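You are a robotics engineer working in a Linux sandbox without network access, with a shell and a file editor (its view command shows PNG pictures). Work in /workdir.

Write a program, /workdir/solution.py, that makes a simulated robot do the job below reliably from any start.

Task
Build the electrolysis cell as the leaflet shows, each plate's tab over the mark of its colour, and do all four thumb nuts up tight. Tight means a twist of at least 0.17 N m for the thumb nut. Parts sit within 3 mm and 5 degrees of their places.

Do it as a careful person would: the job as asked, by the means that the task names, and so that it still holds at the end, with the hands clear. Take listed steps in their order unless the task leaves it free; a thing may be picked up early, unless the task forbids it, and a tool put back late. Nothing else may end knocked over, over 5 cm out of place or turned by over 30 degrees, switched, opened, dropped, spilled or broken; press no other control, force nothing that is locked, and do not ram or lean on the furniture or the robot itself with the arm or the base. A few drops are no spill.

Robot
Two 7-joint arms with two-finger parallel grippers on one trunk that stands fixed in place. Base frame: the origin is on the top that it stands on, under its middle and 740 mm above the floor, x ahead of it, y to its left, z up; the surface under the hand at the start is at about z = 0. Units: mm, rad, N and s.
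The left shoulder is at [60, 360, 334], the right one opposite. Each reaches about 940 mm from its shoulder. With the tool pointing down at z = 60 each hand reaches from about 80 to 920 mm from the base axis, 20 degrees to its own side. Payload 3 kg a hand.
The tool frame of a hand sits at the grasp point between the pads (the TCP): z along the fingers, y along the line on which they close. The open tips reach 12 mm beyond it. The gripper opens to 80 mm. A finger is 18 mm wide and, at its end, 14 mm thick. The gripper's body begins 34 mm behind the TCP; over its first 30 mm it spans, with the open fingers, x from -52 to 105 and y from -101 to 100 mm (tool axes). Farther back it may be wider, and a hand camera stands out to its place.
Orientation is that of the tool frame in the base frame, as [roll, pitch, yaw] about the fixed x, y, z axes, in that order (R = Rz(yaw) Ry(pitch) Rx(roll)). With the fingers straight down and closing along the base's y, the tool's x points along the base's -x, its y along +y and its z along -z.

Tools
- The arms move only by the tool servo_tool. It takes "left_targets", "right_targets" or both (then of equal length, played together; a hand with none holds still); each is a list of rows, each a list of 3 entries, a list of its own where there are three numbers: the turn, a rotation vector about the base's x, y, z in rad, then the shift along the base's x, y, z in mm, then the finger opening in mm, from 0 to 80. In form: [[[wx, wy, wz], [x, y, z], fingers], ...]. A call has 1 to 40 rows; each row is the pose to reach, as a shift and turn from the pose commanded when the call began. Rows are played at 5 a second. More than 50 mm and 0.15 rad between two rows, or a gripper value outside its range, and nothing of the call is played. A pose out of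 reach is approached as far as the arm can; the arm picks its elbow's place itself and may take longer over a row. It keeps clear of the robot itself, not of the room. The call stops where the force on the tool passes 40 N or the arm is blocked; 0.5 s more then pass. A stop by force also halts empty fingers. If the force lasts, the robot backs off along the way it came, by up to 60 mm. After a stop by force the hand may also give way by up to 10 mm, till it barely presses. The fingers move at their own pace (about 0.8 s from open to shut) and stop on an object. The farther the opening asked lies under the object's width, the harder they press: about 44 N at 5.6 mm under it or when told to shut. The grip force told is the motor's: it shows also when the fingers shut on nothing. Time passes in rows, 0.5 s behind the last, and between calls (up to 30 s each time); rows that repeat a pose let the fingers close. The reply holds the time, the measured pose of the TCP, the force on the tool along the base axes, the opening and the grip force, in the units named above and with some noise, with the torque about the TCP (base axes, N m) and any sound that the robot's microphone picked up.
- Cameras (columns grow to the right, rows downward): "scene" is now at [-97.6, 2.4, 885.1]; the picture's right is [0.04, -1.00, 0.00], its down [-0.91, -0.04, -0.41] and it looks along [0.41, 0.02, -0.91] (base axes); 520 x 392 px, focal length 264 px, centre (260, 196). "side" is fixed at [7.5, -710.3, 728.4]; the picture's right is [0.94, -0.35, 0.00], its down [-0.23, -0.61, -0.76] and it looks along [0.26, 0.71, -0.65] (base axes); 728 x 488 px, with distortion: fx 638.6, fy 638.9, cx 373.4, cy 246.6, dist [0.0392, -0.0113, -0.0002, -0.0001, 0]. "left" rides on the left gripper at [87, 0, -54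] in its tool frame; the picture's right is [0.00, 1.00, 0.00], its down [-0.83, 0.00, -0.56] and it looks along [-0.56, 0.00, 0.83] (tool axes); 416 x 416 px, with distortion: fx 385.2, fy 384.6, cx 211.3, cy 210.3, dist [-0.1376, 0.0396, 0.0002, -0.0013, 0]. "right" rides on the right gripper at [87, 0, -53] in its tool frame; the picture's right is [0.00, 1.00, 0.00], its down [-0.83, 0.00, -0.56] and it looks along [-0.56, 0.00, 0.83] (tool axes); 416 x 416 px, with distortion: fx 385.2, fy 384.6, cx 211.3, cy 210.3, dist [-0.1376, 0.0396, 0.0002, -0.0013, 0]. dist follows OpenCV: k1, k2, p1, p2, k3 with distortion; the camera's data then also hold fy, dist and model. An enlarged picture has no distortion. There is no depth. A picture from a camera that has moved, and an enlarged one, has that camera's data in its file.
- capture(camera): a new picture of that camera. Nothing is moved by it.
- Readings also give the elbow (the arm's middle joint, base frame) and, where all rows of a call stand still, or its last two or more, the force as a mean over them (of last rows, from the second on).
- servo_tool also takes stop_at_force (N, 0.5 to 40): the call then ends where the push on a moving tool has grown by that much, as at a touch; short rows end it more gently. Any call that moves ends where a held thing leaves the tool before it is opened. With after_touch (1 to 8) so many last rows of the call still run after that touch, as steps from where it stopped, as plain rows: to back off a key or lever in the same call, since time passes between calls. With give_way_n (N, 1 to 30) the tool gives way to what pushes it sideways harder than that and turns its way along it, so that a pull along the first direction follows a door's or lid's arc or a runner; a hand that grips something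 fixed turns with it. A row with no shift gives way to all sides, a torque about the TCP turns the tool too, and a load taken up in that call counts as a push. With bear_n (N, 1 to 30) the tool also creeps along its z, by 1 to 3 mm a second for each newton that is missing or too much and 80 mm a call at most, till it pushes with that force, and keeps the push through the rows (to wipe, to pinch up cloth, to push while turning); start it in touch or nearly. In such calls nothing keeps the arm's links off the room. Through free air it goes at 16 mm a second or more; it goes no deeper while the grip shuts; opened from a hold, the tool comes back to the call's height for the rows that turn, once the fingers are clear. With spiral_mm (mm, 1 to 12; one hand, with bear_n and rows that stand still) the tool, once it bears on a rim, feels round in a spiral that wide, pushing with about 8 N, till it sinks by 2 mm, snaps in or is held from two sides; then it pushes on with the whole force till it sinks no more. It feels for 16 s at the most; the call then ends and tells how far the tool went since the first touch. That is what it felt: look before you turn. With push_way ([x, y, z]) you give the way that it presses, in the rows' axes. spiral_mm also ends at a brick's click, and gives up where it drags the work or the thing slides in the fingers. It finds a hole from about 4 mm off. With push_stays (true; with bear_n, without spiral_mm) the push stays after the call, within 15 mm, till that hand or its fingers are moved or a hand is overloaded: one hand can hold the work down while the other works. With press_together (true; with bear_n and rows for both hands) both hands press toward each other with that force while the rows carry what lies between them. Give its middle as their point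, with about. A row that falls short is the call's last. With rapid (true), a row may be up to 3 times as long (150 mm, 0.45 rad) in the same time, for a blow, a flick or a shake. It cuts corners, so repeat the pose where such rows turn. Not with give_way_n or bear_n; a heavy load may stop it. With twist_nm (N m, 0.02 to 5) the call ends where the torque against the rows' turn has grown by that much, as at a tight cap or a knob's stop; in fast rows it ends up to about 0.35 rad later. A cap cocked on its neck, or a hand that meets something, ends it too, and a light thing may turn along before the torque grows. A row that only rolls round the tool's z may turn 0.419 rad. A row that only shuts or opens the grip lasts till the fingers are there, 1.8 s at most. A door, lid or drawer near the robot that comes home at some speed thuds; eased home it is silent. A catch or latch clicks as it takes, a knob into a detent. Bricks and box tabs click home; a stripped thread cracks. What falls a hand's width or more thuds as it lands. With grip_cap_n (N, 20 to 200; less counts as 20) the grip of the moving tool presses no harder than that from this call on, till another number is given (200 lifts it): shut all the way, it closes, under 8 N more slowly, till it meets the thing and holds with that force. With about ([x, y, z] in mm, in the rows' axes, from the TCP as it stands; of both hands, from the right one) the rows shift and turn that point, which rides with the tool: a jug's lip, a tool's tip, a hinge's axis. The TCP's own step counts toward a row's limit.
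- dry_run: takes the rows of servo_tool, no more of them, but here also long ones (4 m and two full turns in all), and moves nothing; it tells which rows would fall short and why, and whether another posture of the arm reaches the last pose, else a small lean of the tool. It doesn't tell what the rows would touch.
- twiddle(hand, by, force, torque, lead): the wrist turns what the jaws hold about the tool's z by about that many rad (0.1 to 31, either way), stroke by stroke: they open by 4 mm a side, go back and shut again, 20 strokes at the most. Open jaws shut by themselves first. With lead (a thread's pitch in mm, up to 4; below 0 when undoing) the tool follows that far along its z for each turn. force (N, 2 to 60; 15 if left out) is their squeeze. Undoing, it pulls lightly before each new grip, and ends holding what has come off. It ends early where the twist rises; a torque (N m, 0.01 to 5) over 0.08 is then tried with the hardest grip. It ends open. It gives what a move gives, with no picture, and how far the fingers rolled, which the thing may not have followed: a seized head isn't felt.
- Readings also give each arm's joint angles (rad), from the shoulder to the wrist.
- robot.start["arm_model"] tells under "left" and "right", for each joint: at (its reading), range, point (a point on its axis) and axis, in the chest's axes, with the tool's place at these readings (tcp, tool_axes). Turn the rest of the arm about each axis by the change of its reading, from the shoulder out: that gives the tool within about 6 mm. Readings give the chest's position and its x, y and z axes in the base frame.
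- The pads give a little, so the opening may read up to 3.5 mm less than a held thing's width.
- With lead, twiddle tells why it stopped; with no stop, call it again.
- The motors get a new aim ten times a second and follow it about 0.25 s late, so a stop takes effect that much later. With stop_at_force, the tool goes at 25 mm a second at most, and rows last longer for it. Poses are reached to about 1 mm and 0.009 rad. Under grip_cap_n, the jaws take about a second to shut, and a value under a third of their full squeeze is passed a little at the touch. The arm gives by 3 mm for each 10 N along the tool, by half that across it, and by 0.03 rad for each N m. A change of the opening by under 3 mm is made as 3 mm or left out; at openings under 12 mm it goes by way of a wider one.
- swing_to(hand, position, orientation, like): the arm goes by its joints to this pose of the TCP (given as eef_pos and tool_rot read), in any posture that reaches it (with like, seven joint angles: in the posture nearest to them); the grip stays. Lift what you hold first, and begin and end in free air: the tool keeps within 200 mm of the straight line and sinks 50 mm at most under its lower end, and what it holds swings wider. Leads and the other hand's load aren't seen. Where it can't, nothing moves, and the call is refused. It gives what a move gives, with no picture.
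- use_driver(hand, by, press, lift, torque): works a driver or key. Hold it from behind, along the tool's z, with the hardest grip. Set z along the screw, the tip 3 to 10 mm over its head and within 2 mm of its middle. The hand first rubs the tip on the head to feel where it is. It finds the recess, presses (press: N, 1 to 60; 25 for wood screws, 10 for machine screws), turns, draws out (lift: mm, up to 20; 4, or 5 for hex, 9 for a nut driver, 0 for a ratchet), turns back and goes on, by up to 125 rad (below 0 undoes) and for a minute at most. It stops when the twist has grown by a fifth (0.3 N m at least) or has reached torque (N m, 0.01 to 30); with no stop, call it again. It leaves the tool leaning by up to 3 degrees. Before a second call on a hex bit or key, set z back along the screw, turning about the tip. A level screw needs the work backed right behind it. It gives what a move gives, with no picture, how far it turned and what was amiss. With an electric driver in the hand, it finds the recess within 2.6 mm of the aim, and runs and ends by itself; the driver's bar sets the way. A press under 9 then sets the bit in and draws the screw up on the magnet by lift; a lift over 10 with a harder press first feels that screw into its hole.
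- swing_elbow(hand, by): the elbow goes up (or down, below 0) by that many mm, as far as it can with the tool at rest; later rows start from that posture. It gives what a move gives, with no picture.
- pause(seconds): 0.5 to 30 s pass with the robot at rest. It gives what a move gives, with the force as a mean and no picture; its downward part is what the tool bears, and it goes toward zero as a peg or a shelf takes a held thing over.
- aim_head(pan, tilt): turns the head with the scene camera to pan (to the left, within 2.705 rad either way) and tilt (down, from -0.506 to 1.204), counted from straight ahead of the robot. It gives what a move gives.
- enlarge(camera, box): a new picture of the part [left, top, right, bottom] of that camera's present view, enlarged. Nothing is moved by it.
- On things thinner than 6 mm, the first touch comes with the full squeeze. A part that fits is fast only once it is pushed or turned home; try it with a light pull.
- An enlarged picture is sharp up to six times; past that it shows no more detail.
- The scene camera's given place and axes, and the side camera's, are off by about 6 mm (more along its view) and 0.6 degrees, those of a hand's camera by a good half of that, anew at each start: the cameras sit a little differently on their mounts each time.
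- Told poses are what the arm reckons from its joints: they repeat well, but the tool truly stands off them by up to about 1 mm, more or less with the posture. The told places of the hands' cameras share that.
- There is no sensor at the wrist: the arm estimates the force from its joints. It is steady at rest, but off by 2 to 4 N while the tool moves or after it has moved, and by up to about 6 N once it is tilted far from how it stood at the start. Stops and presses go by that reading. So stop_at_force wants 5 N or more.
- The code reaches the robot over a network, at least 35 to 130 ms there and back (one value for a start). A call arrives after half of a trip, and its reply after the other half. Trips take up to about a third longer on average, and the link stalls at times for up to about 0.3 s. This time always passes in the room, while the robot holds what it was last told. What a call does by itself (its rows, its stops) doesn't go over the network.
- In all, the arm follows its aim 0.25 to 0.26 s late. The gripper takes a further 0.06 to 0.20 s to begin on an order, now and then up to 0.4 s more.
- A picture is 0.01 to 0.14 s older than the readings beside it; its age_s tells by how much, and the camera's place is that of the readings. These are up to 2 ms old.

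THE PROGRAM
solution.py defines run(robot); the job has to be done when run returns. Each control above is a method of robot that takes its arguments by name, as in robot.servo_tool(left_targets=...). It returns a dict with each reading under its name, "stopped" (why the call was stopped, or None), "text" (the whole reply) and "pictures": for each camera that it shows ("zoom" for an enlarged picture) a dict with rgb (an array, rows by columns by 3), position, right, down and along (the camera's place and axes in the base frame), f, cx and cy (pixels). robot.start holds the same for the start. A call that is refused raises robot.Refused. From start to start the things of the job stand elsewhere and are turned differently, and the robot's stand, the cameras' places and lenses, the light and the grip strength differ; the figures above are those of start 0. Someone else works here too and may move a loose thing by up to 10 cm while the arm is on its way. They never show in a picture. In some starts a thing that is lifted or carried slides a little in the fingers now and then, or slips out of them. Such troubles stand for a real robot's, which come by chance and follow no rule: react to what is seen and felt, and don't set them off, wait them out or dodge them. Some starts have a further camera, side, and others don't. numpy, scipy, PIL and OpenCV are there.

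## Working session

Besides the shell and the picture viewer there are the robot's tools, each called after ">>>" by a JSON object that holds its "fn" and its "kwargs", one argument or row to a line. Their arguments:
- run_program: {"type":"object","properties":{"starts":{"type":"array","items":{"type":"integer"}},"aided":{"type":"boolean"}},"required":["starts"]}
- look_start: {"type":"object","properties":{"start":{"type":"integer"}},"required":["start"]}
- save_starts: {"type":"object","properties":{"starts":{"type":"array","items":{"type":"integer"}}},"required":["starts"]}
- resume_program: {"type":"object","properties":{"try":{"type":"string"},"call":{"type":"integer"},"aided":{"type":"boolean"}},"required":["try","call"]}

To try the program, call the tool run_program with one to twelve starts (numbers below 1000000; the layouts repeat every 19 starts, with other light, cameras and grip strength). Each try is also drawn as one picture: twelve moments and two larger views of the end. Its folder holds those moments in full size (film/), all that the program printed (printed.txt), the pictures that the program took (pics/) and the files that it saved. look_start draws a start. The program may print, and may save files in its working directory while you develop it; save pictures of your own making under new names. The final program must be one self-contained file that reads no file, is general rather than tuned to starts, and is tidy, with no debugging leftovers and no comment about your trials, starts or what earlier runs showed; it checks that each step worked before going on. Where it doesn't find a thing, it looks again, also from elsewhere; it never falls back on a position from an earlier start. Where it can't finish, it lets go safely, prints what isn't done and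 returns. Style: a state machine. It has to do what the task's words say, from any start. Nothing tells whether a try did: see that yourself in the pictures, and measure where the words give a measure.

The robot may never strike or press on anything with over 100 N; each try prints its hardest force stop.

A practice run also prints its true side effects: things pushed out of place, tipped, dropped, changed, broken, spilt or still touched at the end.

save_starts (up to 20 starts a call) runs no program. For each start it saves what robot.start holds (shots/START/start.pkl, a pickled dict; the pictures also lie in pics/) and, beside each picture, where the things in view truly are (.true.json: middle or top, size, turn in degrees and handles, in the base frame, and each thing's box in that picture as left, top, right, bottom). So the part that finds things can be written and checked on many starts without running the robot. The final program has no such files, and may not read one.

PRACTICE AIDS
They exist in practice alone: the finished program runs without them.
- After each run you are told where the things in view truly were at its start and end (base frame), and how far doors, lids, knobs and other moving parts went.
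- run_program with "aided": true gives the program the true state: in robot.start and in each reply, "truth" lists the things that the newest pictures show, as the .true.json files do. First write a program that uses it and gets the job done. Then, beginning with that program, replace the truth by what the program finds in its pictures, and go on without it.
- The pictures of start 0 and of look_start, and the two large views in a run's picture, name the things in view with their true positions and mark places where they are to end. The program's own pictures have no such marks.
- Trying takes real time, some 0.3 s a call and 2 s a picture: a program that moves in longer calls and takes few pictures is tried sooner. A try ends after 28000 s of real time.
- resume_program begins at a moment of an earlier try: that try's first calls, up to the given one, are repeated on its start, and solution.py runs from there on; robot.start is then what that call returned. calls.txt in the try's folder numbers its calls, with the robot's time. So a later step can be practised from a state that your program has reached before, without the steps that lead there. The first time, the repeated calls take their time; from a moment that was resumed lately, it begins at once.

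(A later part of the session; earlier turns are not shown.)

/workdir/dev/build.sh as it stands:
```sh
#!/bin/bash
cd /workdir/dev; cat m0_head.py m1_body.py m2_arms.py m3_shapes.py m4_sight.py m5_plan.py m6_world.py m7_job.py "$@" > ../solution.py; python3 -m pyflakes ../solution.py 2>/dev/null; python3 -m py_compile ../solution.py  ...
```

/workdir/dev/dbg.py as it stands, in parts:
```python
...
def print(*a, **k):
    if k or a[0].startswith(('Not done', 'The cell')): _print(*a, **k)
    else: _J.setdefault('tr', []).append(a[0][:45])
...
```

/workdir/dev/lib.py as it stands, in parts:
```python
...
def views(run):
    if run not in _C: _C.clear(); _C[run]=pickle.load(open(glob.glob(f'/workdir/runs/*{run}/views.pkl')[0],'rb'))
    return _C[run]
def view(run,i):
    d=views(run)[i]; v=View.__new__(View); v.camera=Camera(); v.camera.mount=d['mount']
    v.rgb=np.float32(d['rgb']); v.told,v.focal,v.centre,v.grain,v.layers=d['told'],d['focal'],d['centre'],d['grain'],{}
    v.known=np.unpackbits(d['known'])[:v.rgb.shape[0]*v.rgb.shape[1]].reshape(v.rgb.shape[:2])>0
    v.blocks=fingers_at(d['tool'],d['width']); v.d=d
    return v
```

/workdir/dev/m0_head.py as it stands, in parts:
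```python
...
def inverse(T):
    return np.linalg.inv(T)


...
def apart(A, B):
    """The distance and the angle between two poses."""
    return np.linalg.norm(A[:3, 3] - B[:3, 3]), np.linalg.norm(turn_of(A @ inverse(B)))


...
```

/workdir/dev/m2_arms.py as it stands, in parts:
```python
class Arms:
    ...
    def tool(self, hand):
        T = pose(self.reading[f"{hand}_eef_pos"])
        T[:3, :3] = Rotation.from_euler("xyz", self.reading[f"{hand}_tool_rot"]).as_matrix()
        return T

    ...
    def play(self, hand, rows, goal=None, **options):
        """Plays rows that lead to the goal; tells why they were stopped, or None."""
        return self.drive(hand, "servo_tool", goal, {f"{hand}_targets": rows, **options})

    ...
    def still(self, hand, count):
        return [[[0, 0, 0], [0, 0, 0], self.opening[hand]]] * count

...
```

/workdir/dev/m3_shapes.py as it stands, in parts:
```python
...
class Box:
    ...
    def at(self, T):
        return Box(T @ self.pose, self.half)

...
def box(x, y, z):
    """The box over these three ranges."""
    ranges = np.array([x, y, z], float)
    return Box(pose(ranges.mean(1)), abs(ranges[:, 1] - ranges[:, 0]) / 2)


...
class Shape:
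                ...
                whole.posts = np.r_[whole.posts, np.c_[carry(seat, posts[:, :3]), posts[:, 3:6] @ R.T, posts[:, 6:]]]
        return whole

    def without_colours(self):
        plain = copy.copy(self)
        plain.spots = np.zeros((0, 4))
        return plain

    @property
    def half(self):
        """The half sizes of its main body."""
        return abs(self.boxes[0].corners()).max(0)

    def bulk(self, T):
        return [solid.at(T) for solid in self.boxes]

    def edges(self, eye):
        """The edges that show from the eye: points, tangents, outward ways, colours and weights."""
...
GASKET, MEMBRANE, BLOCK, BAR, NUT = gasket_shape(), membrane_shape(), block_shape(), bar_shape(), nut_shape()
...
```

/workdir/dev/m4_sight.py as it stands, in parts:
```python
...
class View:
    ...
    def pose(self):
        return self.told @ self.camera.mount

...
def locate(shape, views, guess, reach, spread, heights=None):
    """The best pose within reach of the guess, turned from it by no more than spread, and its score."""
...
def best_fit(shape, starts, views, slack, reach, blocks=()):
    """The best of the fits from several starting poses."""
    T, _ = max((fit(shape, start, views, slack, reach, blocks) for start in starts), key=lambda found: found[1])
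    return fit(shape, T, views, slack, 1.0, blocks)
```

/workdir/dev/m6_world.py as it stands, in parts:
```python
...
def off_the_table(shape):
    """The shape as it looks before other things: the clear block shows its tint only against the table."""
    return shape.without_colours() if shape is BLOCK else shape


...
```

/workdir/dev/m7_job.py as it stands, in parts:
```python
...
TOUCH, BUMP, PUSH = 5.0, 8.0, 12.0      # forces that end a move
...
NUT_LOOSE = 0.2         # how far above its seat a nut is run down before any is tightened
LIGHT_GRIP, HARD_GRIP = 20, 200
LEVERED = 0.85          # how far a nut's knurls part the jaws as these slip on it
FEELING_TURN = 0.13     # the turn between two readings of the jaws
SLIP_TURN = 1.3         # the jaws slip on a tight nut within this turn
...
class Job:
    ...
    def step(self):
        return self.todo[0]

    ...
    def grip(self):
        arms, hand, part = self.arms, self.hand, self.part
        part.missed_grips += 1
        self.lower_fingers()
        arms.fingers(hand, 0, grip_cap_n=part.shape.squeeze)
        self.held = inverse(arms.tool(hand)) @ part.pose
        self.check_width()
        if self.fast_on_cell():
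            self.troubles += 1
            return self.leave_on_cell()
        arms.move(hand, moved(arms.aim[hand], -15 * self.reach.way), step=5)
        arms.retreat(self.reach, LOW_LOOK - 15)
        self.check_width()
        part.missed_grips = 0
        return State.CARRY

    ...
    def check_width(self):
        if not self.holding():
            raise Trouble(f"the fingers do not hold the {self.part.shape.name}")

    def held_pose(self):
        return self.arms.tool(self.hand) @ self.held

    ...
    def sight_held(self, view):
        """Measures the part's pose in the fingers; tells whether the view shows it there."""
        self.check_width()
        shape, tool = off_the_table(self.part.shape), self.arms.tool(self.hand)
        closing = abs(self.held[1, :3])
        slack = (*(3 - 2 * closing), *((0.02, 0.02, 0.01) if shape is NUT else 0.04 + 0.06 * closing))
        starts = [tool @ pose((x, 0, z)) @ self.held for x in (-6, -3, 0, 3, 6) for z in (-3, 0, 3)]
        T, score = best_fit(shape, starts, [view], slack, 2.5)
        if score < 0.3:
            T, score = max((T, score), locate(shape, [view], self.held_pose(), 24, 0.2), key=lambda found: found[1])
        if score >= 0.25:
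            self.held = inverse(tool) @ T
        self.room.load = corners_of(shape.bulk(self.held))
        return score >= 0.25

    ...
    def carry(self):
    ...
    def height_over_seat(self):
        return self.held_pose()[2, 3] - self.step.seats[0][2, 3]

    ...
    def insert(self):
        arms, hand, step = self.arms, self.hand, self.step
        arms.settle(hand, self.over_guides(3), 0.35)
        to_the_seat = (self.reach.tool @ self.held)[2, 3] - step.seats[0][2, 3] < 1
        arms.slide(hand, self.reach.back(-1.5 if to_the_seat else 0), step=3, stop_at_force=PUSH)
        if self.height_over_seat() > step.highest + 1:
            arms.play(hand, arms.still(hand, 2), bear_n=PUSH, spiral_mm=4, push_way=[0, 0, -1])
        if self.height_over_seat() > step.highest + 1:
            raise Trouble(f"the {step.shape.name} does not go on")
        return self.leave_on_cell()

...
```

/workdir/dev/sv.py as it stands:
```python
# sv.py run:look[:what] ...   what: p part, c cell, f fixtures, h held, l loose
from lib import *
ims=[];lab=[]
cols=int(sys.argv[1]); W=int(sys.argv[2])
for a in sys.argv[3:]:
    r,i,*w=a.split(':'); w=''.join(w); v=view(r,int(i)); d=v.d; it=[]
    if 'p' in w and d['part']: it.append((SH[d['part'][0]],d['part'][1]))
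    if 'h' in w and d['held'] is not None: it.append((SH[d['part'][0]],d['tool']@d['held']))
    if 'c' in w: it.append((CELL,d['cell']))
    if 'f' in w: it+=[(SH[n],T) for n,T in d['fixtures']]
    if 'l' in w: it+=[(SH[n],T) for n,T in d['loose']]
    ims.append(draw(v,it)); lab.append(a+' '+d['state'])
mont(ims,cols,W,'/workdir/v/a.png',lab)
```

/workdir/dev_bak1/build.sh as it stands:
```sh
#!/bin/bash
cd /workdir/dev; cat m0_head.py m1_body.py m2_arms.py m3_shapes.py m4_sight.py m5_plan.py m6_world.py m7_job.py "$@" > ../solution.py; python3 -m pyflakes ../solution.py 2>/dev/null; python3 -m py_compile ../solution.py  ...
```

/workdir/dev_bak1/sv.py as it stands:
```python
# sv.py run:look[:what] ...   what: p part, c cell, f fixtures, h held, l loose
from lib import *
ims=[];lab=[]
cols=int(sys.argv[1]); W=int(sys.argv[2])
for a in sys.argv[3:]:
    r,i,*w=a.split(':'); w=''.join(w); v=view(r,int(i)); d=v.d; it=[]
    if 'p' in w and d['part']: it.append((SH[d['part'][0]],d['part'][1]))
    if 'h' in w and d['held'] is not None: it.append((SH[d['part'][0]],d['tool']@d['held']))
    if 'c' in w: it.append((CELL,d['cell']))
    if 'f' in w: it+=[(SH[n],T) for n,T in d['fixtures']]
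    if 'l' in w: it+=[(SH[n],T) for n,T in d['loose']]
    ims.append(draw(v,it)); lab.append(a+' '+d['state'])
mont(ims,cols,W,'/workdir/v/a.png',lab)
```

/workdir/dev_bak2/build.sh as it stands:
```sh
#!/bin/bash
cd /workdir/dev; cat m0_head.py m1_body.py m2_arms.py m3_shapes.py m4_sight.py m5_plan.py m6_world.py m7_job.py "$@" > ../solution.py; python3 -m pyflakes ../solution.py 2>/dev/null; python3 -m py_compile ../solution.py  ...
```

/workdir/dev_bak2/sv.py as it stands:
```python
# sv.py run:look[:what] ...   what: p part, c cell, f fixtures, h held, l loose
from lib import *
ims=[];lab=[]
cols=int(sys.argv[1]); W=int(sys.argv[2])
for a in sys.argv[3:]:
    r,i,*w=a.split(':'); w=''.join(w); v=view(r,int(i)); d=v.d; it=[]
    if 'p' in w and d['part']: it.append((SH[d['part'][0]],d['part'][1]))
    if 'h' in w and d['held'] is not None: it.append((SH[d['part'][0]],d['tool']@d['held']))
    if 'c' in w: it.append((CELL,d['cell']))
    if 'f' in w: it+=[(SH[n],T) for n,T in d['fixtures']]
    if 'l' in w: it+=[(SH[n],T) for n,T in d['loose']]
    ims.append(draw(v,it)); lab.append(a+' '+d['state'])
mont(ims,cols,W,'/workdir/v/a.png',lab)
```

```bash
cd /workdir/runs; sed -n 72,127p 025_start0/log.txt | cut -c1-190
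```

```text
    locate cathode plate (274.9 214.3 17.9 y-99 t1) 0.66  err[-1.  -0.6 -2.1] tt0
    best_fit sheet tray (360.4 271.6 -0.0 y0 t0) 0.61 
  #42 64.8 servo r  [265.7 311.5 126.9] y-4 t0 w 38.7 g 0.1 F [-0.6, 0.3, -0.1] Mz -0.23  
  #43 67.5 servo r {'stop_at_force': 12.0} [258.1 306.3  75.5] y-5 t0 w 38.7 g 0.0 F [0.3, 1.5, 0.1] Mz 0.11  
  look 9 r
    locate gasket (260.7 337.2 19.3 y85 t1) 0.81  err[-0.3  0.2 -0.7] tt0
    best_fit sheet tray (360.5 272.4 -0.0 y0 t0) 0.22 
   plan right (258.1 305.7 30.7 y-5 t180) c1.7 w29.0 o39 floor  part (260.8 337.1 19.5 y85 t0) held None cpu2
GRIP gasket 0
  #46 70.3 servo r  [258.5 305.5  65.6] y-5 t0 w 38.7 g 0.0 F [-0.2, 1.4, 1.9] Mz -0.01  
  #47 71.7 servo r {'stop_at_force': 8.0} [257.3 306.   46.5] y-5 t0 w 38.7 g 0.0 F [1.0, 0.1, 1.0] Mz 0.0  
  #48 72.5 servo r  [258.6 306.1  46.5] y-5 t0 w 38.7 g 0.1 F [1.1, 0.5, 0.9] Mz 0.0  
  #49 73.4 servo r  [258.2 305.   46.4] y-5 t0 w 38.7 g 0.1 F [1.2, 1.0, -0.2] Mz -0.01  
  #50 74.2 servo r  [258.2 305.1  46.4] y-5 t0 w 38.7 g 0.1 F [1.2, 1.0, -0.2] Mz -0.01  
  #51 75.1 servo r  [258.2 306.1  46.2] y-5 t0 w 38.7 g 0.0 F [1.0, -0.2, 0.7] Mz 0.05  
  #52 77.7 servo r {'stop_at_force': 5.0} [258.2 305.6  28.1] y-5 t0 w 38.7 g 0.1 F [0.3, 1.0, 1.2] Mz 0.18  
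  #53 79.6 servo r {'grip_cap_n': 20} [258.6 309.3  28. ] y-5 t1 w 26.2 g 16.4 F [2.4, 11.6, 0.1] Mz 0.04  
  #54 81.3 servo r  [257.7 305.7  42.5] y-5 t0 w 25.9 g 21.3 F [1.4, 0.4, -0.4] Mz -0.18  
  #55 82.5 servo r  [258.5 305.4  72.9] y-5 t0 w 25.9 g 20.8 F [-0.8, 2.2, -1.7] Mz -0.14  
  #56 83.7 servo r  [258.3 305.1 140.9] y-5 t0 w 25.9 g 20.4 F [0.4, 0.7, -1.3] Mz -0.07  
CARRY gasket 0
  look 10 r
    best_fit gasket (260.3 332.2 132.5 y86 t1) 0.43  err[-0.7 -4.8  0.5] tt1
  #59 87.8 swing r  [214.5   8.2 132.8] y-64 t1 w 25.9 g 20.8 F [-0.3, 1.6, -0.7] Mz 0.07  
   plan right (214.5 8.5 43.0 y-64 t179) c0.5 w29.0 o0   part (260.8 337.1 19.5 y85 t0) held (-0.2 -26.9 8.4 y-90 t179) cpu0
ALIGN gasket 0
  look 11 r
    best_fit gasket (238.0 21.0 123.7 y27 t0) 0.42  err[-6.  -1.  -1.3] tt1
    best_fit cell base (238.1 20.1 -0.1 y27 t0) 0.72  err[ 0.1  0.1 -0.1] tt0
    fit cell base (238.1 20.1 -0.1 y27 t0) 0.72  err[ 0.1  0.1 -0.1] tt0
  #62 90.4 servo r  [214.9   7.9 103. ] y-64 t1 w 25.9 g 21.0 F [-0.3, 2.8, 0.7] Mz -0.06  
  #63 92.1 servo r {'stop_at_force': 8.0} [214.8   7.6  77.5] y-64 t1 w 25.9 g 20.5 F [1.4, 0.0, 1.9] Mz 0.24  
  look 12 r
    best_fit gasket (236.4 23.6 65.4 y27 t3) 0.41  err[-7.6  1.6 -3.6] tt1
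    best_fit cell base (238.2 20.2 0.0 y27 t0) 0.70  err[0.2 0.2 0. ] tt0
    fit cell base (238.2 20.2 0.1 y27 t0) 0.70  err[0.2 0.2 0.1] tt0
  #66 94.5 servo r {'stop_at_force': 8.0} [216.7   4.8  81.2] y-64 t2 w 25.9 g 21.3 F [1.1, 0.5, 0.4] Mz -0.09  
  look 13 r
    best_fit gasket (236.8 21.0 67.7 y27 t1) 0.33  err[-8.2  2.  -5.3] tt2
    best_fit cell base (238.3 20.3 0.1 y27 t0) 0.68  err[0.3 0.3 0.1] tt0
    fit cell base (238.3 20.3 0.1 y27 t0) 0.69  err[0.3 0.3 0.1] tt0
  #69 96.9 servo r  [216.1   4.8  85.9] y-64 t2 w 25.9 g 20.7 F [-0.6, 2.3, -0.2] Mz 0.1  
  #70 97.9 servo r  [215.8   4.6 133.8] y-64 t2 w 25.9 g 20.7 F [0.1, 0.3, 0.0] Mz -0.08  
   plan right (216.3 4.8 44.0 y-64 t178) c-1.4 w29.0 o0   part (260.8 337.1 19.5 y85 t0) held (-5.6 -25.7 13.0 y-90 t177) cpu1
CARRY gasket 0
  look 14 r
    best_fit gasket (238.5 18.0 123.2 y27 t2) 0.42  err[-6.5 -0.  -1.8] tt2
  #73 100.2 servo r  [216.2   7.  132.8] y-64 t1 w 25.9 g 20.8 F [1.1, 0.6, -0.2] Mz 0.17  
   plan right (215.8 6.9 42.9 y-64 t179) c0.1 w29.0 o0   part (260.8 337.1 19.5 y85 t0) held (-2.2 -26.2 10.1 y-90 t179) cpu0
ALIGN gasket 0
  look 15 r
    best_fit gasket (239.3 19.5 123.6 y26 t1) 0.39  err[-5.7 -1.5 -1.4] tt1
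    best_fit cell base (238.6 20.2 0.1 y27 t0) 0.73  err[0.6 0.2 0.1] tt0
    fit cell base (238.6 20.2 0.1 y27 t0) 0.73  err[0.6 0.2 0.1] tt0
  #76 102.9 servo r  [215.5   7.6 103.3] y-64 t0 w 25.9 g 21.0 F [0.9, 1.5, 1.6] Mz 0.15  
  #77 104.5 servo r {'stop_at_force': 8.0} [215.6   7.7  77.6] y-64 t0 w 25.9 g 20.8 F [-1.2, 2.2, 0.1] Mz 0.2  
```

```bash
cd /workdir/dev; python3 - <<'E'
s=open('m3_shapes.py').read()
s=s.replace('''    @property
    def half(self):''','''    def squashed(self, shares):
        """This shape as it looks when it is shorter by these shares along its x and y."""
        small = copy.deepcopy(self)
        for points in (small.rims, small.spots):
            points[:, :2] *= 1 - shares
        return small

    @property
    def half(self):''')
open('m3_shapes.py','w').write(s)
E
cat > t21.py <<'E'
from lib import *
E=[]
for run in ('025_start0','025_start4','025_start13','025_start15','025_start17','025_start18'):
    V=views(run); H={}
    for i,d in enumerate(V):
        if d['held'] is None or not d['part'] or d['part'][0]!='gasket': H={}; continue
        v=view(run,i); tool=d['tool']; w=d['width']
        if not H:
            h=d['held'].copy(); h[1,3]=0 if w>40 else np.sign(h[1,3])*31.5
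            H={lam:h for lam in (0.02,0.05,0.1)}; print(); print(run,i,w,h[:3,3].round(1),end='')
        pad=w/2+1.5; v.blocks=[box((-12,12),(s*pad,s*(w/2+32)),(-34,14)).at(tool) for s in(-1,1)]
        t=min([t for t in d['truth'] if t['name']=='cell gasket'],key=lambda t:math.dist(t['centre'],tool[:3,3]))
        tr=carry(inverse(tool),t['centre']); print('\n     ',i,'true',tr.round(1),end='')
        for lam,held in H.items():
            closing=abs(held[1,:3]); slack=(*(3-2*closing),*(0.04+0.06*closing))
            starts=[tool@pose((x,0,z))@held for x in(-6,-3,0,3,6) for z in(-3,0,3)]
            F=[(*best_fit(GASKET.squashed(s*closing[:2]**2),starts,[v],slack,2.5),s) for s in (0,.03,.045,.06,.08)]
            T,sc,s=max(F,key=lambda f:f[1]-lam*apart(f[0],tool@held)[0]); H[lam]=inverse(tool)@T
            e=H[lam][:3,3]-tr; E.append((lam,*e)); print(f"  | {s} {sc:.2f} {e.round(1)}",end='')
E=np.array(E); print()
for lam in (.02,.05,.1): e=E[E[:,0]==lam][:,1:]; print(lam,e.mean(0),e.std(0))
E
time python3 t21.py | tail -62 | cut -c1-150
```

```text
025_start0 22 26.4 [-0.2 31.5 11.1]
      22 true [ 1.8 32.7  8.7]  | 0 0.69 [-0.9 -0.2  0.9]  | 0 0.69 [-0.9 -0.2  0.9]  | 0 0.69 [-0.9 -0.2  0.9]
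      23 true [ 1.5 33.   9.4]  | 0 0.66 [-0.5 -0.5  0.1]  | 0 0.66 [-0.5 -0.5  0.1]  | 0 0.66 [-0.5 -0.5  0.1]
      24 true [ 1.5 32.7  9.3]  | 0 0.69 [-0.6 -0.2  0.3]  | 0 0.69 [-0.6 -0.2  0.3]  | 0 0.69 [-0.6 -0.2  0.3]
025_start0 46 53.1 [0.1 0.  4.2]
      46 true [0.8 0.2 4.4]  | 0 0.71 [-1.2 -0.  -0. ]  | 0 0.71 [-1.2 -0.  -0. ]  | 0 0.71 [-1.2 -0.  -0. ]
025_start0 50 52.4 [ 0.2  0.  12.1]
      50 true [-0.2 -0.  12. ]  | 0.045 0.74 [-1.6  0.   0.7]  | 0.045 0.74 [-1.6  0.   0.7]  | 0.06 0.70 [-0.9  0.1 -0.2]
      51 true [-0.2 -0.3 12.1]  | 0.045 0.70 [-1.5  0.4  0.6]  | 0.045 0.70 [-1.5  0.4  0.6]  | 0.06 0.70 [-0.7  0.4 -0.4]
      52 true [-0.6 -0.5 11.5]  | 0.045 0.72 [-1.2  0.6  1.2]  | 0.045 0.72 [-1.2  0.6  1.2]  | 0.06 0.71 [-0.3  0.7  0.3]
025_start4 12 26.2 [  0.4 -31.5   7.8]
      12 true [  0.3 -32.9   6.9]  | 0 0.60 [-0.2  0.4  1. ]  | 0 0.60 [-0.2  0.4  1. ]  | 0.03 0.58 [-0.4  1.8  1.1]
      13 true [  0.7 -32.8   8. ]  | 0 0.56 [-0.6  0.3  0.1]  | 0 0.56 [-0.6  0.3  0.1]  | 0.03 0.55 [-1.5  1.9  0.8]
      14 true [  0.1 -32.6   8.1]  | 0.03 0.53 [-0.9  1.7  0.7]  | 0.03 0.53 [-0.9  1.7  0.7]  | 0.03 0.53 [-0.9  1.7  0.7]
      15 true [  0.6 -32.7   8.3]  | 0.03 0.54 [-1.4  1.8  0.5]  | 0.03 0.54 [-1.4  1.8  0.5]  | 0.03 0.54 [-1.3  1.7  0.4]
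      16 true [  0.1 -32.7   7.4]  | 0 0.55 [-0.1  0.3  0.7]  | 0 0.55 [-0.1  0.3  0.7]  | 0 0.56 [-0.1  0.3  0.7]
025_start4 41 52.7 [0.2 0.  3. ]
      41 true [0.1 0.4 2.9]  | 0.03 0.65 [-1.1 -0.5  0.5]  | 0.045 0.62 [-0.3 -0.4  0.3]  | 0.045 0.62 [-0.3 -0.4  0.3]
      42 true [0.2 0.4 2.3]  | 0.03 0.65 [-1.1 -0.5  1.2]  | 0.03 0.65 [-1.1 -0.5  1.2]  | 0.045 0.61 [-0.4 -0.4  0.9]
      43 true [0.7 0.2 3.1]  | 0.03 0.66 [-1.6 -0.3  0.3]  | 0.03 0.66 [-1.6 -0.3  0.3]  | 0.045 0.60 [-0.9 -0.3 -0. ]
025_start13 10 52.7 [-0.4  0.   3.6]
      10 true [-0.6 -0.9  3.1]  | 0.03 0.65 [-1.4  0.9  1.2]  | 0.06 0.60 [ 0.   0.9 -0. ]  | 0.06 0.60 [ 0.   0.9 -0. ]
      11 true [-1.1 -0.5  3.8]  | 0.03 0.67 [-0.9  0.4  0.6]  | 0.06 0.59 [ 0.6  0.5 -0.7]  | 0.06 0.59 [ 0.6  0.5 -0.7]
      12 true [-1.7 -0.4  4.1]  | 0.03 0.65 [-0.3  0.3  0.2]  | 0.06 0.59 [ 1.1  0.4 -1.1]  | 0.06 0.59 [ 1.1  0.4 -1.1]
025_start13 42 52.4 [0.4 0.  3.4]
      42 true [-0.9 -0.3  3.2]  | 0.03 0.65 [-0.7  0.5  1.2]  | 0.03 0.65 [-0.7  0.5  1.2]  | 0.06 0.55 [ 0.7  0.3 -0. ]
      43 true [-0.4  0.3  3.1]  | 0.03 0.67 [-1.3 -0.4  1.3]  | 0.03 0.67 [-1.3 -0.4  1.3]  | 0.06 0.60 [ 0.2 -0.3 -0.1]
      44 true [-0.8  0.4  2.9]  | 0.03 0.65 [-0.8 -0.5  1.4]  | 0.03 0.65 [-0.8 -0.5  1.4]  | 0.06 0.61 [ 0.7 -0.4  0.2]
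025_start15 10 52.2 [-0.2  0.   3.6]
      10 true [ 0.  -0.7  3.1]  | 0.045 0.69 [-1.1  0.6  0.5]  | 0.045 0.69 [-1.1  0.6  0.5]  | 0.045 0.69 [-1.1  0.6  0.5]
      11 true [-0.   0.6  3.3]  | 0.045 0.68 [-1.  -0.7  0.3]  | 0.045 0.68 [-1.  -0.7  0.3]  | 0.045 0.68 [-1.  -0.7  0.3]
      12 true [-0.5  0.2  3.6]  | 0.045 0.67 [-0.6 -0.3  0. ]  | 0.045 0.67 [-0.6 -0.3  0. ]  | 0.045 0.67 [-0.6 -0.3  0. ]
025_start15 34 26.4 [-0.1 31.5  7.6]
      34 true [ 0.  32.9  6.1]  | 0 0.67 [-0.1 -0.4  0.9]  | 0 0.67 [-0.1 -0.4  0.9]  | 0 0.67 [-0.1 -0.4  0.9]
      35 true [ 0.2 31.7  6.7]  | 0 0.61 [-0.2  0.8  0.3]  | 0 0.61 [-0.2  0.8  0.3]  | 0 0.61 [-0.2  0.8  0.3]
      36 true [-0.1 31.7  7.2]  | 0 0.60 [ 0.1  0.7 -0.1]  | 0 0.60 [ 0.1  0.7 -0.1]  | 0 0.60 [ 0.1  0.7 -0.1]
025_start17 10 52.4 [0.3 0.  3.4]
      10 true [-0.4 -1.1  3. ]  | 0.03 0.63 [-1.   1.2  1.5]  | 0.06 0.56 [0.3 1.2 0.4]  | 0.06 0.56 [0.3 1.2 0.4]
      11 true [0.6 0.1 3. ]  | 0.03 0.60 [-2.  -0.   1.5]  | 0.06 0.54 [-0.7 -0.   0.4]  | 0.06 0.54 [-0.7 -0.   0.4]
      12 true [0.1 0.4 3.8]  | 0.03 0.59 [-1.5 -0.3  0.8]  | 0.06 0.53 [-0.1 -0.3 -0.4]  | 0.06 0.53 [-0.1 -0.3 -0.4]
025_start17 16 52.6 [0.3 0.  4. ]
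      16 true [-1.4 -0.2  5.4]  | 0.03 0.60 [-1.2  0.3  1.4]  | 0.08 0.53 [ 1.6  0.1 -0.8]  | 0.08 0.53 [ 1.6  0.1 -0.8]
      17 true [-1.6 -0.3  5.7]  | 0.03 0.61 [-1.   0.4  1.2]  | 0.08 0.56 [ 1.4  0.4 -1. ]  | 0.08 0.56 [ 1.4  0.4 -1. ]
      18 true [-1.8  0.3  5.6]  | 0.03 0.62 [-0.7 -0.   1.3]  | 0.06 0.58 [ 0.7 -0.1  0.1]  | 0.08 0.52 [ 2.2 -0.3 -1. ]
025_start17 40 26.3 [-0.4 31.5  7.3]
      40 true [-1.3 31.9  7.3]  | 0 0.57 [0.5 0.8 0.4]  | 0 0.57 [0.5 0.8 0.4]  | 0.045 0.53 [ 1.2 -1.1 -0.2]
025_start17 44 26.0 [ -0.  -31.5   7.9]
      44 true [ -1.3 -33.1   8.2]  | 0 0.62 [-1.7  1.   1.6]  | 0.03 0.58 [-1.   2.2  1. ]  | 0.03 0.58 [-1.   2.2  1. ]
      45 true [ -0.8 -33.2   8.1]  | 0 0.65 [-2.6  1.2  2.1]  | 0.03 0.62 [-2.2  2.5  1.8]  | 0.03 0.62 [-2.2  2.5  1.8]
      46 true [ -1.  -33.4   8. ]  | 0 0.59 [-1.3  1.1  1.3]  | 0.045 0.58 [-2.1  3.4  2. ]  | 0.045 0.58 [-2.1  3.4  2. ]
025_start18 11 53.1 [0.1 0.  3. ]
      11 true [-0.3  0.4  3.9]  | 0 0.69 [-0.7 -0.4  0. ]  | 0 0.69 [-0.7 -0.4  0. ]  | 0.03 0.61 [ 0.4 -0.5 -1.1]
      12 true [-0.8  0.8  3.7]  | 0 0.70 [-0.2 -0.8  0.2]  | 0 0.70 [-0.2 -0.8  0.2]  | 0.03 0.61 [ 0.9 -1.  -0.8]
      13 true [-0.1  0.5  3.2]  | 0 0.73 [-0.8 -0.5  0.7]  | 0 0.73 [-0.8 -0.5  0.7]  | 0.03 0.60 [ 0.3 -0.7 -0.4]
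      14 true [-0.2  0.   3.1]  | 0 0.70 [-0.8 -0.   0.9]  | 0 0.70 [-0.8 -0.   0.9]  | 0.03 0.61 [ 0.3 -0.2 -0.2]
025_start18 18 52.5 [ 0.1  0.  11.7]
      18 true [-0.7  0.2 11.5]  | 0.045 0.77 [-0.5 -0.1  1. ]  | 0.06 0.73 [ 0.3 -0.2  0. ]  | 0.06 0.73 [ 0.3 -0.2  0. ]
      19 true [-0.9  0.1 11.4]  | 0.045 0.74 [-0.2  0.   1.1]  | 0.06 0.68 [0.5 0.  0.2]  | 0.06 0.68 [0.5 0.  0.2]
      20 true [-0.3  0.3 11.2]  | 0.045 0.74 [-0.8 -0.2  1.3]  | 0.06 0.69 [-0.  -0.2  0.3]  | 0.06 0.69 [-0.  -0.2  0.3]
0.02 [-1.05  0.25  0.87] [0.79 0.69 0.65]
0.05 [-0.65  0.5   0.53] [0.94 0.93 0.72]
0.1 [-0.38  0.51  0.29] [1.05 0.99 0.78]
real	2m30.765s
user	2m30.433s
sys	0m0.213s
```

```bash
cd /workdir/dev; python3 - <<'E'
s=open('m7_job.py').read()
s=s.replace('''        shape, tool = off_the_table(self.part.shape), self.arms.tool(self.hand)
        closing = abs(self.held[1, :3])
''','''        shape, tool, before = off_the_table(self.part.shape), self.arms.tool(self.hand), self.held_pose()
        closing = abs(self.held[1, :3])
        looks = [shape] + [shape.squashed(SQUASH * closing[:2] ** 2)] * (shape is GASKET)
''')
s=s.replace('''        T, score = best_fit(shape, starts, [view], slack, 2.5)
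        if score < 0.3:
            T, score = max((T, score), locate(shape, [view], self.held_pose(), 24, 0.2), key=lambda found: found[1])
''','''        T, score = max((best_fit(look, starts, [view], slack, 2.5) for look in looks),
                       key=lambda found: found[1] - 0.05 * min(4, apart(found[0], before)[0]))
        if score < 0.3:
            T, score = max((T, score), locate(shape, [view], before, 24, 0.2), key=lambda found: found[1])
''')
s=s.replace('''LIGHT_GRIP, HARD_GRIP = 20, 200
''','''LIGHT_GRIP, HARD_GRIP = 20, 200
SQUASH = 0.06           # how much narrower a gasket may be between the fingers
''')
s=s.replace('''        self.held = inverse(arms.tool(hand)) @ part.pose
        self.check_width()
''','''        self.held = inverse(arms.tool(hand)) @ part.pose
        self.held[1, 3] = (inverse(self.reach.tool) @ part.pose)[1, 3]      # the jaws centre what they hold
        self.check_width()
''')
s=s.replace('''        if self.height_over_seat() > step.highest + 1:
            arms.play(hand, arms.still(hand, 2), bear_n=PUSH, spiral_mm=4, push_way=[0, 0, -1])
        if self.height_over_seat() > step.highest + 1:
            raise Trouble''','''        snagged = arms.tool(hand)[2, 3] > self.reach.tool[2, 3] + 3
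        if snagged or self.height_over_seat() > step.highest + 1:
            arms.play(hand, arms.still(hand, 2), bear_n=PUSH, spiral_mm=4, push_way=[0, 0, -1])
        if self.height_over_seat() > step.highest + 1:
            raise Trouble''')
open('m7_job.py','w').write(s)
E
grep -n -A6 "spiral" ../runs/025_start13/log.txt | cut -c1-330 | head -24; sed -n 215,250p ../runs/025_start13/log.txt | cut -c1-200
```

```text
111:  #69 100.4 servo r {'bear_n': 12.0, 'spiral_mm': 4, 'push_way': [0, 0, -1]} [193.4 -37.2  42.2] y-122 t2 w 55.1 g 20.0 F [2.1, -8.8, 20.0] Mz 0.32 stopped in row 2 (right hand): it sank and bears again, or is held fro ['the right tool went since the first touch: [0.5, 2.7, -21.7]']
112-  #70 101.5 servo r  [193.2 -37.1  42.1] y-122 t2 w 63.9 g 0.1 F [0.8, 0.3, 0.3] Mz 0.17  
113-  #71 102.7 servo r  [193.5 -37.4  67.3] y-122 t2 w 63.9 g 0.1 F [0.8, 0.4, -1.0] Mz 0.06  
114-  #72 104.0 servo r  [192.4 -40.  139.5] y-122 t2 w 63.9 g 0.0 F [0.5, 0.0, 0.0] Mz -0.04  
115-CHECK gasket 0
116-  look 13 r
117-    best_fit cell base (194.3 -36.6 -0.0 y-122 t0) 0.69  err[-0.7 -0.6 -0. ] tt0
--
395:  #250 356.9 servo r {'bear_n': 12.0, 'spiral_mm': 4, 'push_way': [0, 0, -1]} [194.1 -36.6  54.3] y-122 t2 w 55.1 g 20.8 F [0.2, 0.0, 2.3] Mz 0.22 stopped in row 2 (right hand): it sank and bears again, or is held fro ['the right tool went since the first touch: [0.3, 0.7, -5.2]']
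396-  #251 358.3 servo r  [194.1 -36.6  54.2] y-122 t2 w 63.9 g 0.0 F [0.3, -0.5, 1.0] Mz 0.23  
397-  #252 359.6 servo r  [193.9 -37.   79.4] y-122 t2 w 63.9 g 0.1 F [0.5, 0.3, 0.0] Mz -0.03  
398-  #253 360.9 servo r  [192.7 -40.  146.7] y-122 t2 w 63.9 g 0.0 F [-0.1, 0.2, -0.2] Mz -0.22  
399-CHECK gasket 4
400-  look 45 r
401-    best_fit cell base (194.2 -36.6 -0.0 y-122 t0) 0.70  err[-0.8 -0.6 -0. ] tt0
  #133 197.0 servo r {'stop_at_force': 5.0} [397.2 353.3  15.4] y-90 t0 w 64.9 g 0.1 F [0.0, -1.0, 2.0] Mz 0.06 stopped in row 10 (right hand): the force on the tool changed by as mu 
  #134 197.8 servo r  [397.3 352.2  16. ] y-90 t0 w 64.9 g 0.0 F [-0.1, -0.4, 1.5] Mz 0.04  
  #135 199.2 servo r {'grip_cap_n': 20} [397.8 353.1  16.3] y-90 t0 w 53.4 g 18.3 F [0.4, -0.3, 0.7] Mz 0.05  
  #136 200.5 servo r  [397.8 352.8  31.4] y-90 t0 w 53.4 g 18.0 F [0.4, -1.2, -0.4] Mz -0.01  
  #137 201.8 servo r  [398.2 352.7  61.5] y-90 t0 w 53.4 g 18.2 F [0.6, 0.2, -1.1] Mz -0.08  
  #138 203.2 servo r  [397.3 351.9 126.7] y-90 t0 w 53.4 g 18.3 F [0.4, -0.2, 0.4] Mz 0.17  
CARRY membrane frame 2
  look 25 r
    best_fit membrane frame (397.2 352.7 124.4 y90 t18) 0.57  err[-0.8  0.7  0.4] tt18
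   plan right (397.8 352.8 16.2 y-90 t180) c10.0 w54.6 o65 floor  part (397.8 352.8 13.9 y90 t18) held (-0.9 0.1 1.8 y-180 t162) cpu0
SET_DOWN membrane frame 2
  #141 209.2 swing r  [330.7  33.9 123.2] y-45 t0 w 53.4 g 18.5 F [1.1, 0.6, 0.3] Mz 0.12  
  #142 210.4 servo r  [330.6  34.9  58.3] y-45 t0 w 53.4 g 18.6 F [0.7, 0.4, 1.7] Mz 0.1  
  #143 212.4 servo r {'stop_at_force': 8.0} [330.3  35.2  25.9] y-45 t0 w 53.4 g 18.7 F [0.7, -0.1, 1.2] Mz 0.09  
  #144 214.3 servo r {'stop_at_force': 5.0} [331.1  34.9  12.4] y-45 t1 w 53.4 g 17.3 F [1.6, -0.9, 4.7] Mz -0.1  
  #145 216.3 servo r  [331.2  34.9  12.3] y-45 t1 w 62.6 g 0.1 F [0.9, -0.3, -0.2] Mz -0.06  
  #146 217.7 servo r  [330.4  34.9  55.6] y-45 t0 w 62.6 g 0.1 F [0.2, -0.2, 0.3] Mz 0.05  
  #147 219.0 servo r  [330.4  34.1 122.6] y-45 t0 w 62.6 g 0.0 F [0.8, 0.4, -0.3] Mz -0.1  
  look 26 r
    locate membrane frame (330.2 35.9 0.9 y135 t0) 0.40  err[-1.8 -0.1 -1.1] tt0
    locate membrane frame (330.2 35.9 0.9 y135 t0) 0.40  err[-1.8 -0.1 -1.1] tt0
TROUBLE set_down the membrane frame is not where it was
RECOVER membrane frame 2
CHOOSE membrane frame 2
   plan right (330.7 34.4 13.3 y-45 t180) c0.5 w54.6 o0   part None held None cpu0
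SEARCH membrane frame 2
  #150 222.6 servo r  [340.9  16.3 169.3] y-60 t0 w 62.6 g 0.0 F [1.0, 0.3, 0.0] Mz 0.05  
  look 27 r
    search membrane frame (330.2 36.1 0.6 y-45 t1) 0.44  err[-1.8  0.1 -1.4] tt0
    search membrane frame (206.4 -35.6 15.2 y60 t23) 0.30  err[-125.6  -71.6   13.2] tt0
    search membrane frame (230.7 1.4 18.7 y-32 t22) 0.10  err[-101.3  -34.6   16.7] tt0
CHOOSE membrane frame 2
   plan right (330.6 35.5 12.7 y135 t180) c2.4 w56.0 o66 floor  part (330.6 35.5 2.0 y-45 t0) held None cpu1
APPROACH membrane frame 2
  #153 229.9 swing r  [330.6  35.6 122.3] y135 t0 w 62.6 g 0.0 F [1.2, -0.5, 0.2] Mz -0.03  
  look 28 r
```

```bash
cd /workdir/dev; python3 sv.py 3 520 025_start13:26:p 025_start13:27 025_start13:28:p; grep -hE "^    (locate|search) membrane" ../runs/02[0-5]*/log.txt | awk '{print $9}' | sort -n | awk '{printf "%s ",$1}'; echo; sed -n 333,356p ../runs/025_start15/log.txt | cut -c1-190; sed -n 628,640p ../runs/025_start4/log.txt | cut -c1-190
```

```text
0.10 0.15 0.15 0.20 0.20 0.21 0.22 0.22 0.22 0.22 0.23 0.24 0.24 0.25 0.27 0.27 0.28 0.28 0.28 0.30 0.31 0.32 0.32 0.33 0.33 0.33 0.33 0.33 0.34 0.34 0.34 0.35 0.35 0.36 0.36 0.36 0.36 0.37 0.38 0.39 0.40 0.40 0.41 0.44 0.68 0.70 0.71 0.72 0.73 0.74 0.74 0.75 0.75 0.77 0.78 0.79 0.79 0.80 0.80 0.80 0.81 0.81 0.81 0.82 0.82 0.82 0.82 0.82 0.82 0.82 0.82 0.82 0.82 0.83 0.83 0.83 0.84 0.84 0.84 0.84 0.84 0.84 0.84 0.85 0.85 0.85 0.85 0.85 0.85 0.86 0.86 0.86 0.86 0.87 0.87 0.87 0.87 0.87 0.87 0.88 0.88 0.88 0.88 0.88 
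   plan left (129.2 -178.2 15.2 y140 t169) c4.7 w56.0 o66   part (130.2 -179.0 9.0 y-40 t0) held None cpu1
APPROACH top block 5
  #208 263.8 swing r  [ 432.1 -244.7  821.9] y-112 t34 w 37.2 g 0.1 F [-2.5, 0.2, -0.3] Mz -0.03  
  #209 267.8 swing l  [329.7 -59.8 347.7] y179 t0 w 80.1 g 0.0 F [0.5, 0.0, 0.0] Mz -0.1  
  #210 269.6 swing l  [ 128.8 -178.2  125. ] y140 t11 w 80.1 g 0.1 F [1.0, 1.3, 0.5] Mz -0.09  
  look 38 l
    locate top block (130.7 -178.2 7.5 y-40 t0) 0.63  err[ 0.7 -0.2 -1.5] tt0
    locate thumb nut (225.2 -174.0 7.8 y-82 t1) 0.80  err[-0.8  1.  -0.2] tt0
  #213 272.2 servo l  [ 129.1 -178.1  125.1] y140 t11 w 66.0 g 0.2 F [1.0, 1.3, 0.4] Mz -0.06  
  #214 273.8 servo l {'stop_at_force': 12.0} [ 127.8 -176.   104.5] y140 t8 w 66.0 g 0.1 F [0.3, -0.1, 0.7] Mz -0.01  
TROUBLE approach the left hand did not get where it should: it fell short
RECOVER top block 5
  #215 274.6 servo l  [ 127.4 -175.7  129.8] y140 t8 w 66.0 g 0.1 F [-0.8, -0.5, -0.2] Mz 0.03  
CHOOSE top block 5
   plan left (123.7 -172.5 14.0 y-40 t180) c3.5 w56.0 o66   part (129.9 -177.6 9.0 y-40 t0) held None cpu1
APPROACH top block 5
  #216 280.2 swing l  [ 123.8 -172.2  123.9] y-40 t0 w 66.0 g 0.1 F [-0.3, 1.0, 0.4] Mz 0.02  
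  look 39 l
    locate top block (130.3 -177.7 7.6 y-40 t1) 0.68  err[ 0.3  0.3 -1.4] tt0
  #219 282.6 servo l  [ 123.7 -172.2  124. ] y-40 t0 w 66.0 g 0.2 F [-0.2, 1.0, 0.5] Mz 0.02  
  #220 284.1 servo l {'stop_at_force': 12.0} [ 125.  -174.2  105.5] y-40 t3 w 66.0 g 0.0 F [1.0, -0.1, 0.6] Mz 0.12  
TROUBLE approach the left hand did not get where it should: it fell short
RECOVER top block 5
  #221 284.9 servo l  [ 125.  -173.1  130.3] y-40 t3 w 66.0 g 0.0 F [1.1, -0.3, -0.7] Mz 0.09  
  #400 560.6 servo r  [346.6 133.1 151.8] y154 t0 w 32.0 g 0.1 F [1.1, 0.1, -0.7] Mz 0.0  
  #401 561.4 servo r  [346.8 133.2 177.3] y154 t0 w 32.0 g 0.0 F [0.6, 0.1, -1.0] Mz 0.07  
CHOOSE thumb nut 10
   plan right (124.0 -68.9 14.9 y-4 t175) c1.7 w24.0 o34   part (124.5 -68.7 8.0 y26 t5) held None cpu2
APPROACH thumb nut 10
  #402 567.4 swing r  [123.2 -71.  125.1] y-4 t5 w 32.0 g 0.0 F [1.1, 1.3, -0.5] Mz 0.1  
  look 73 r
    locate thumb nut (121.6 -71.3 7.7 y-33 t1) 0.75  err[-0.4 -0.3 -0.3] tt0
  #405 570.7 servo r  [123.4 -70.9 125.1] y-4 t5 w 35.0 g 0.0 F [1.1, 1.4, -0.6] Mz 0.1  
  #406 573.6 servo r {'stop_at_force': 12.0} [122.2 -71.3  68.2] y-14 t0 w 35.0 g 0.1 F [1.0, 0.8, -1.1] Mz -0.01  
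TROUBLE approach the right hand did not get where it should: it fell short
RECOVER thumb nut 10
  #407 575.2 servo r  [122.2 -71.5 102.7] y-14 t1 w 35.0 g 0.1 F [1.0, 0.1, 0.0] Mz 0.04  
```

View /workdir/v/a.png

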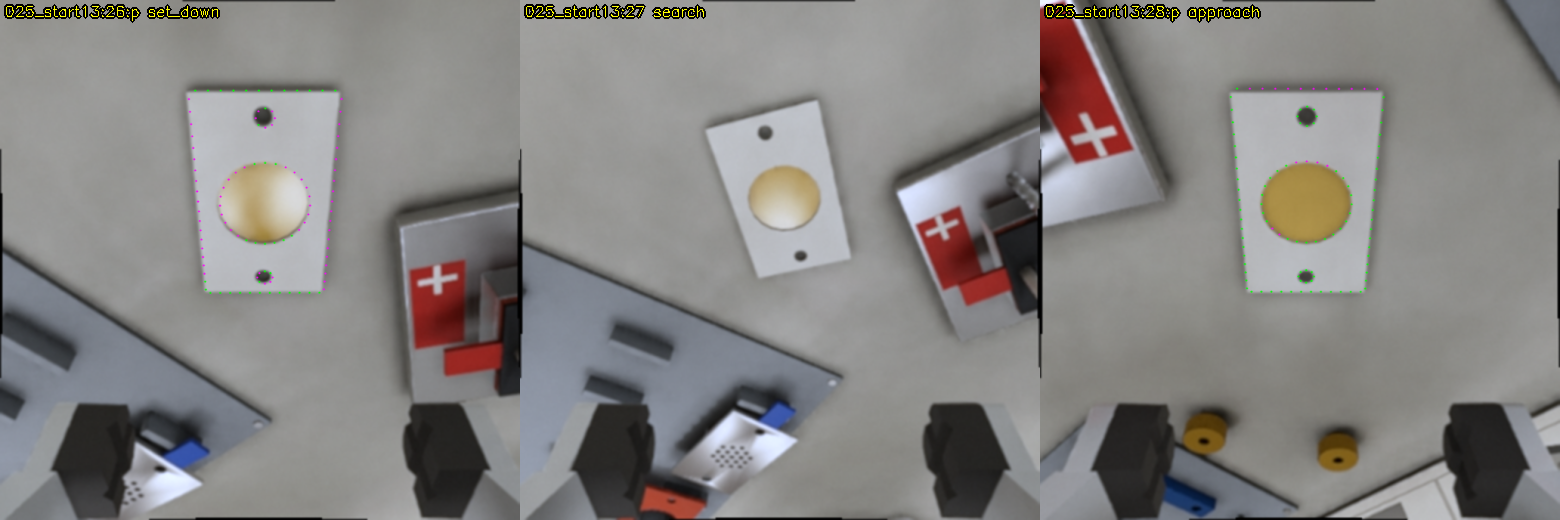

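```bash
cd /workdir/dev; ./build.sh dbg.py
```

```text
2334 ../solution.py
```

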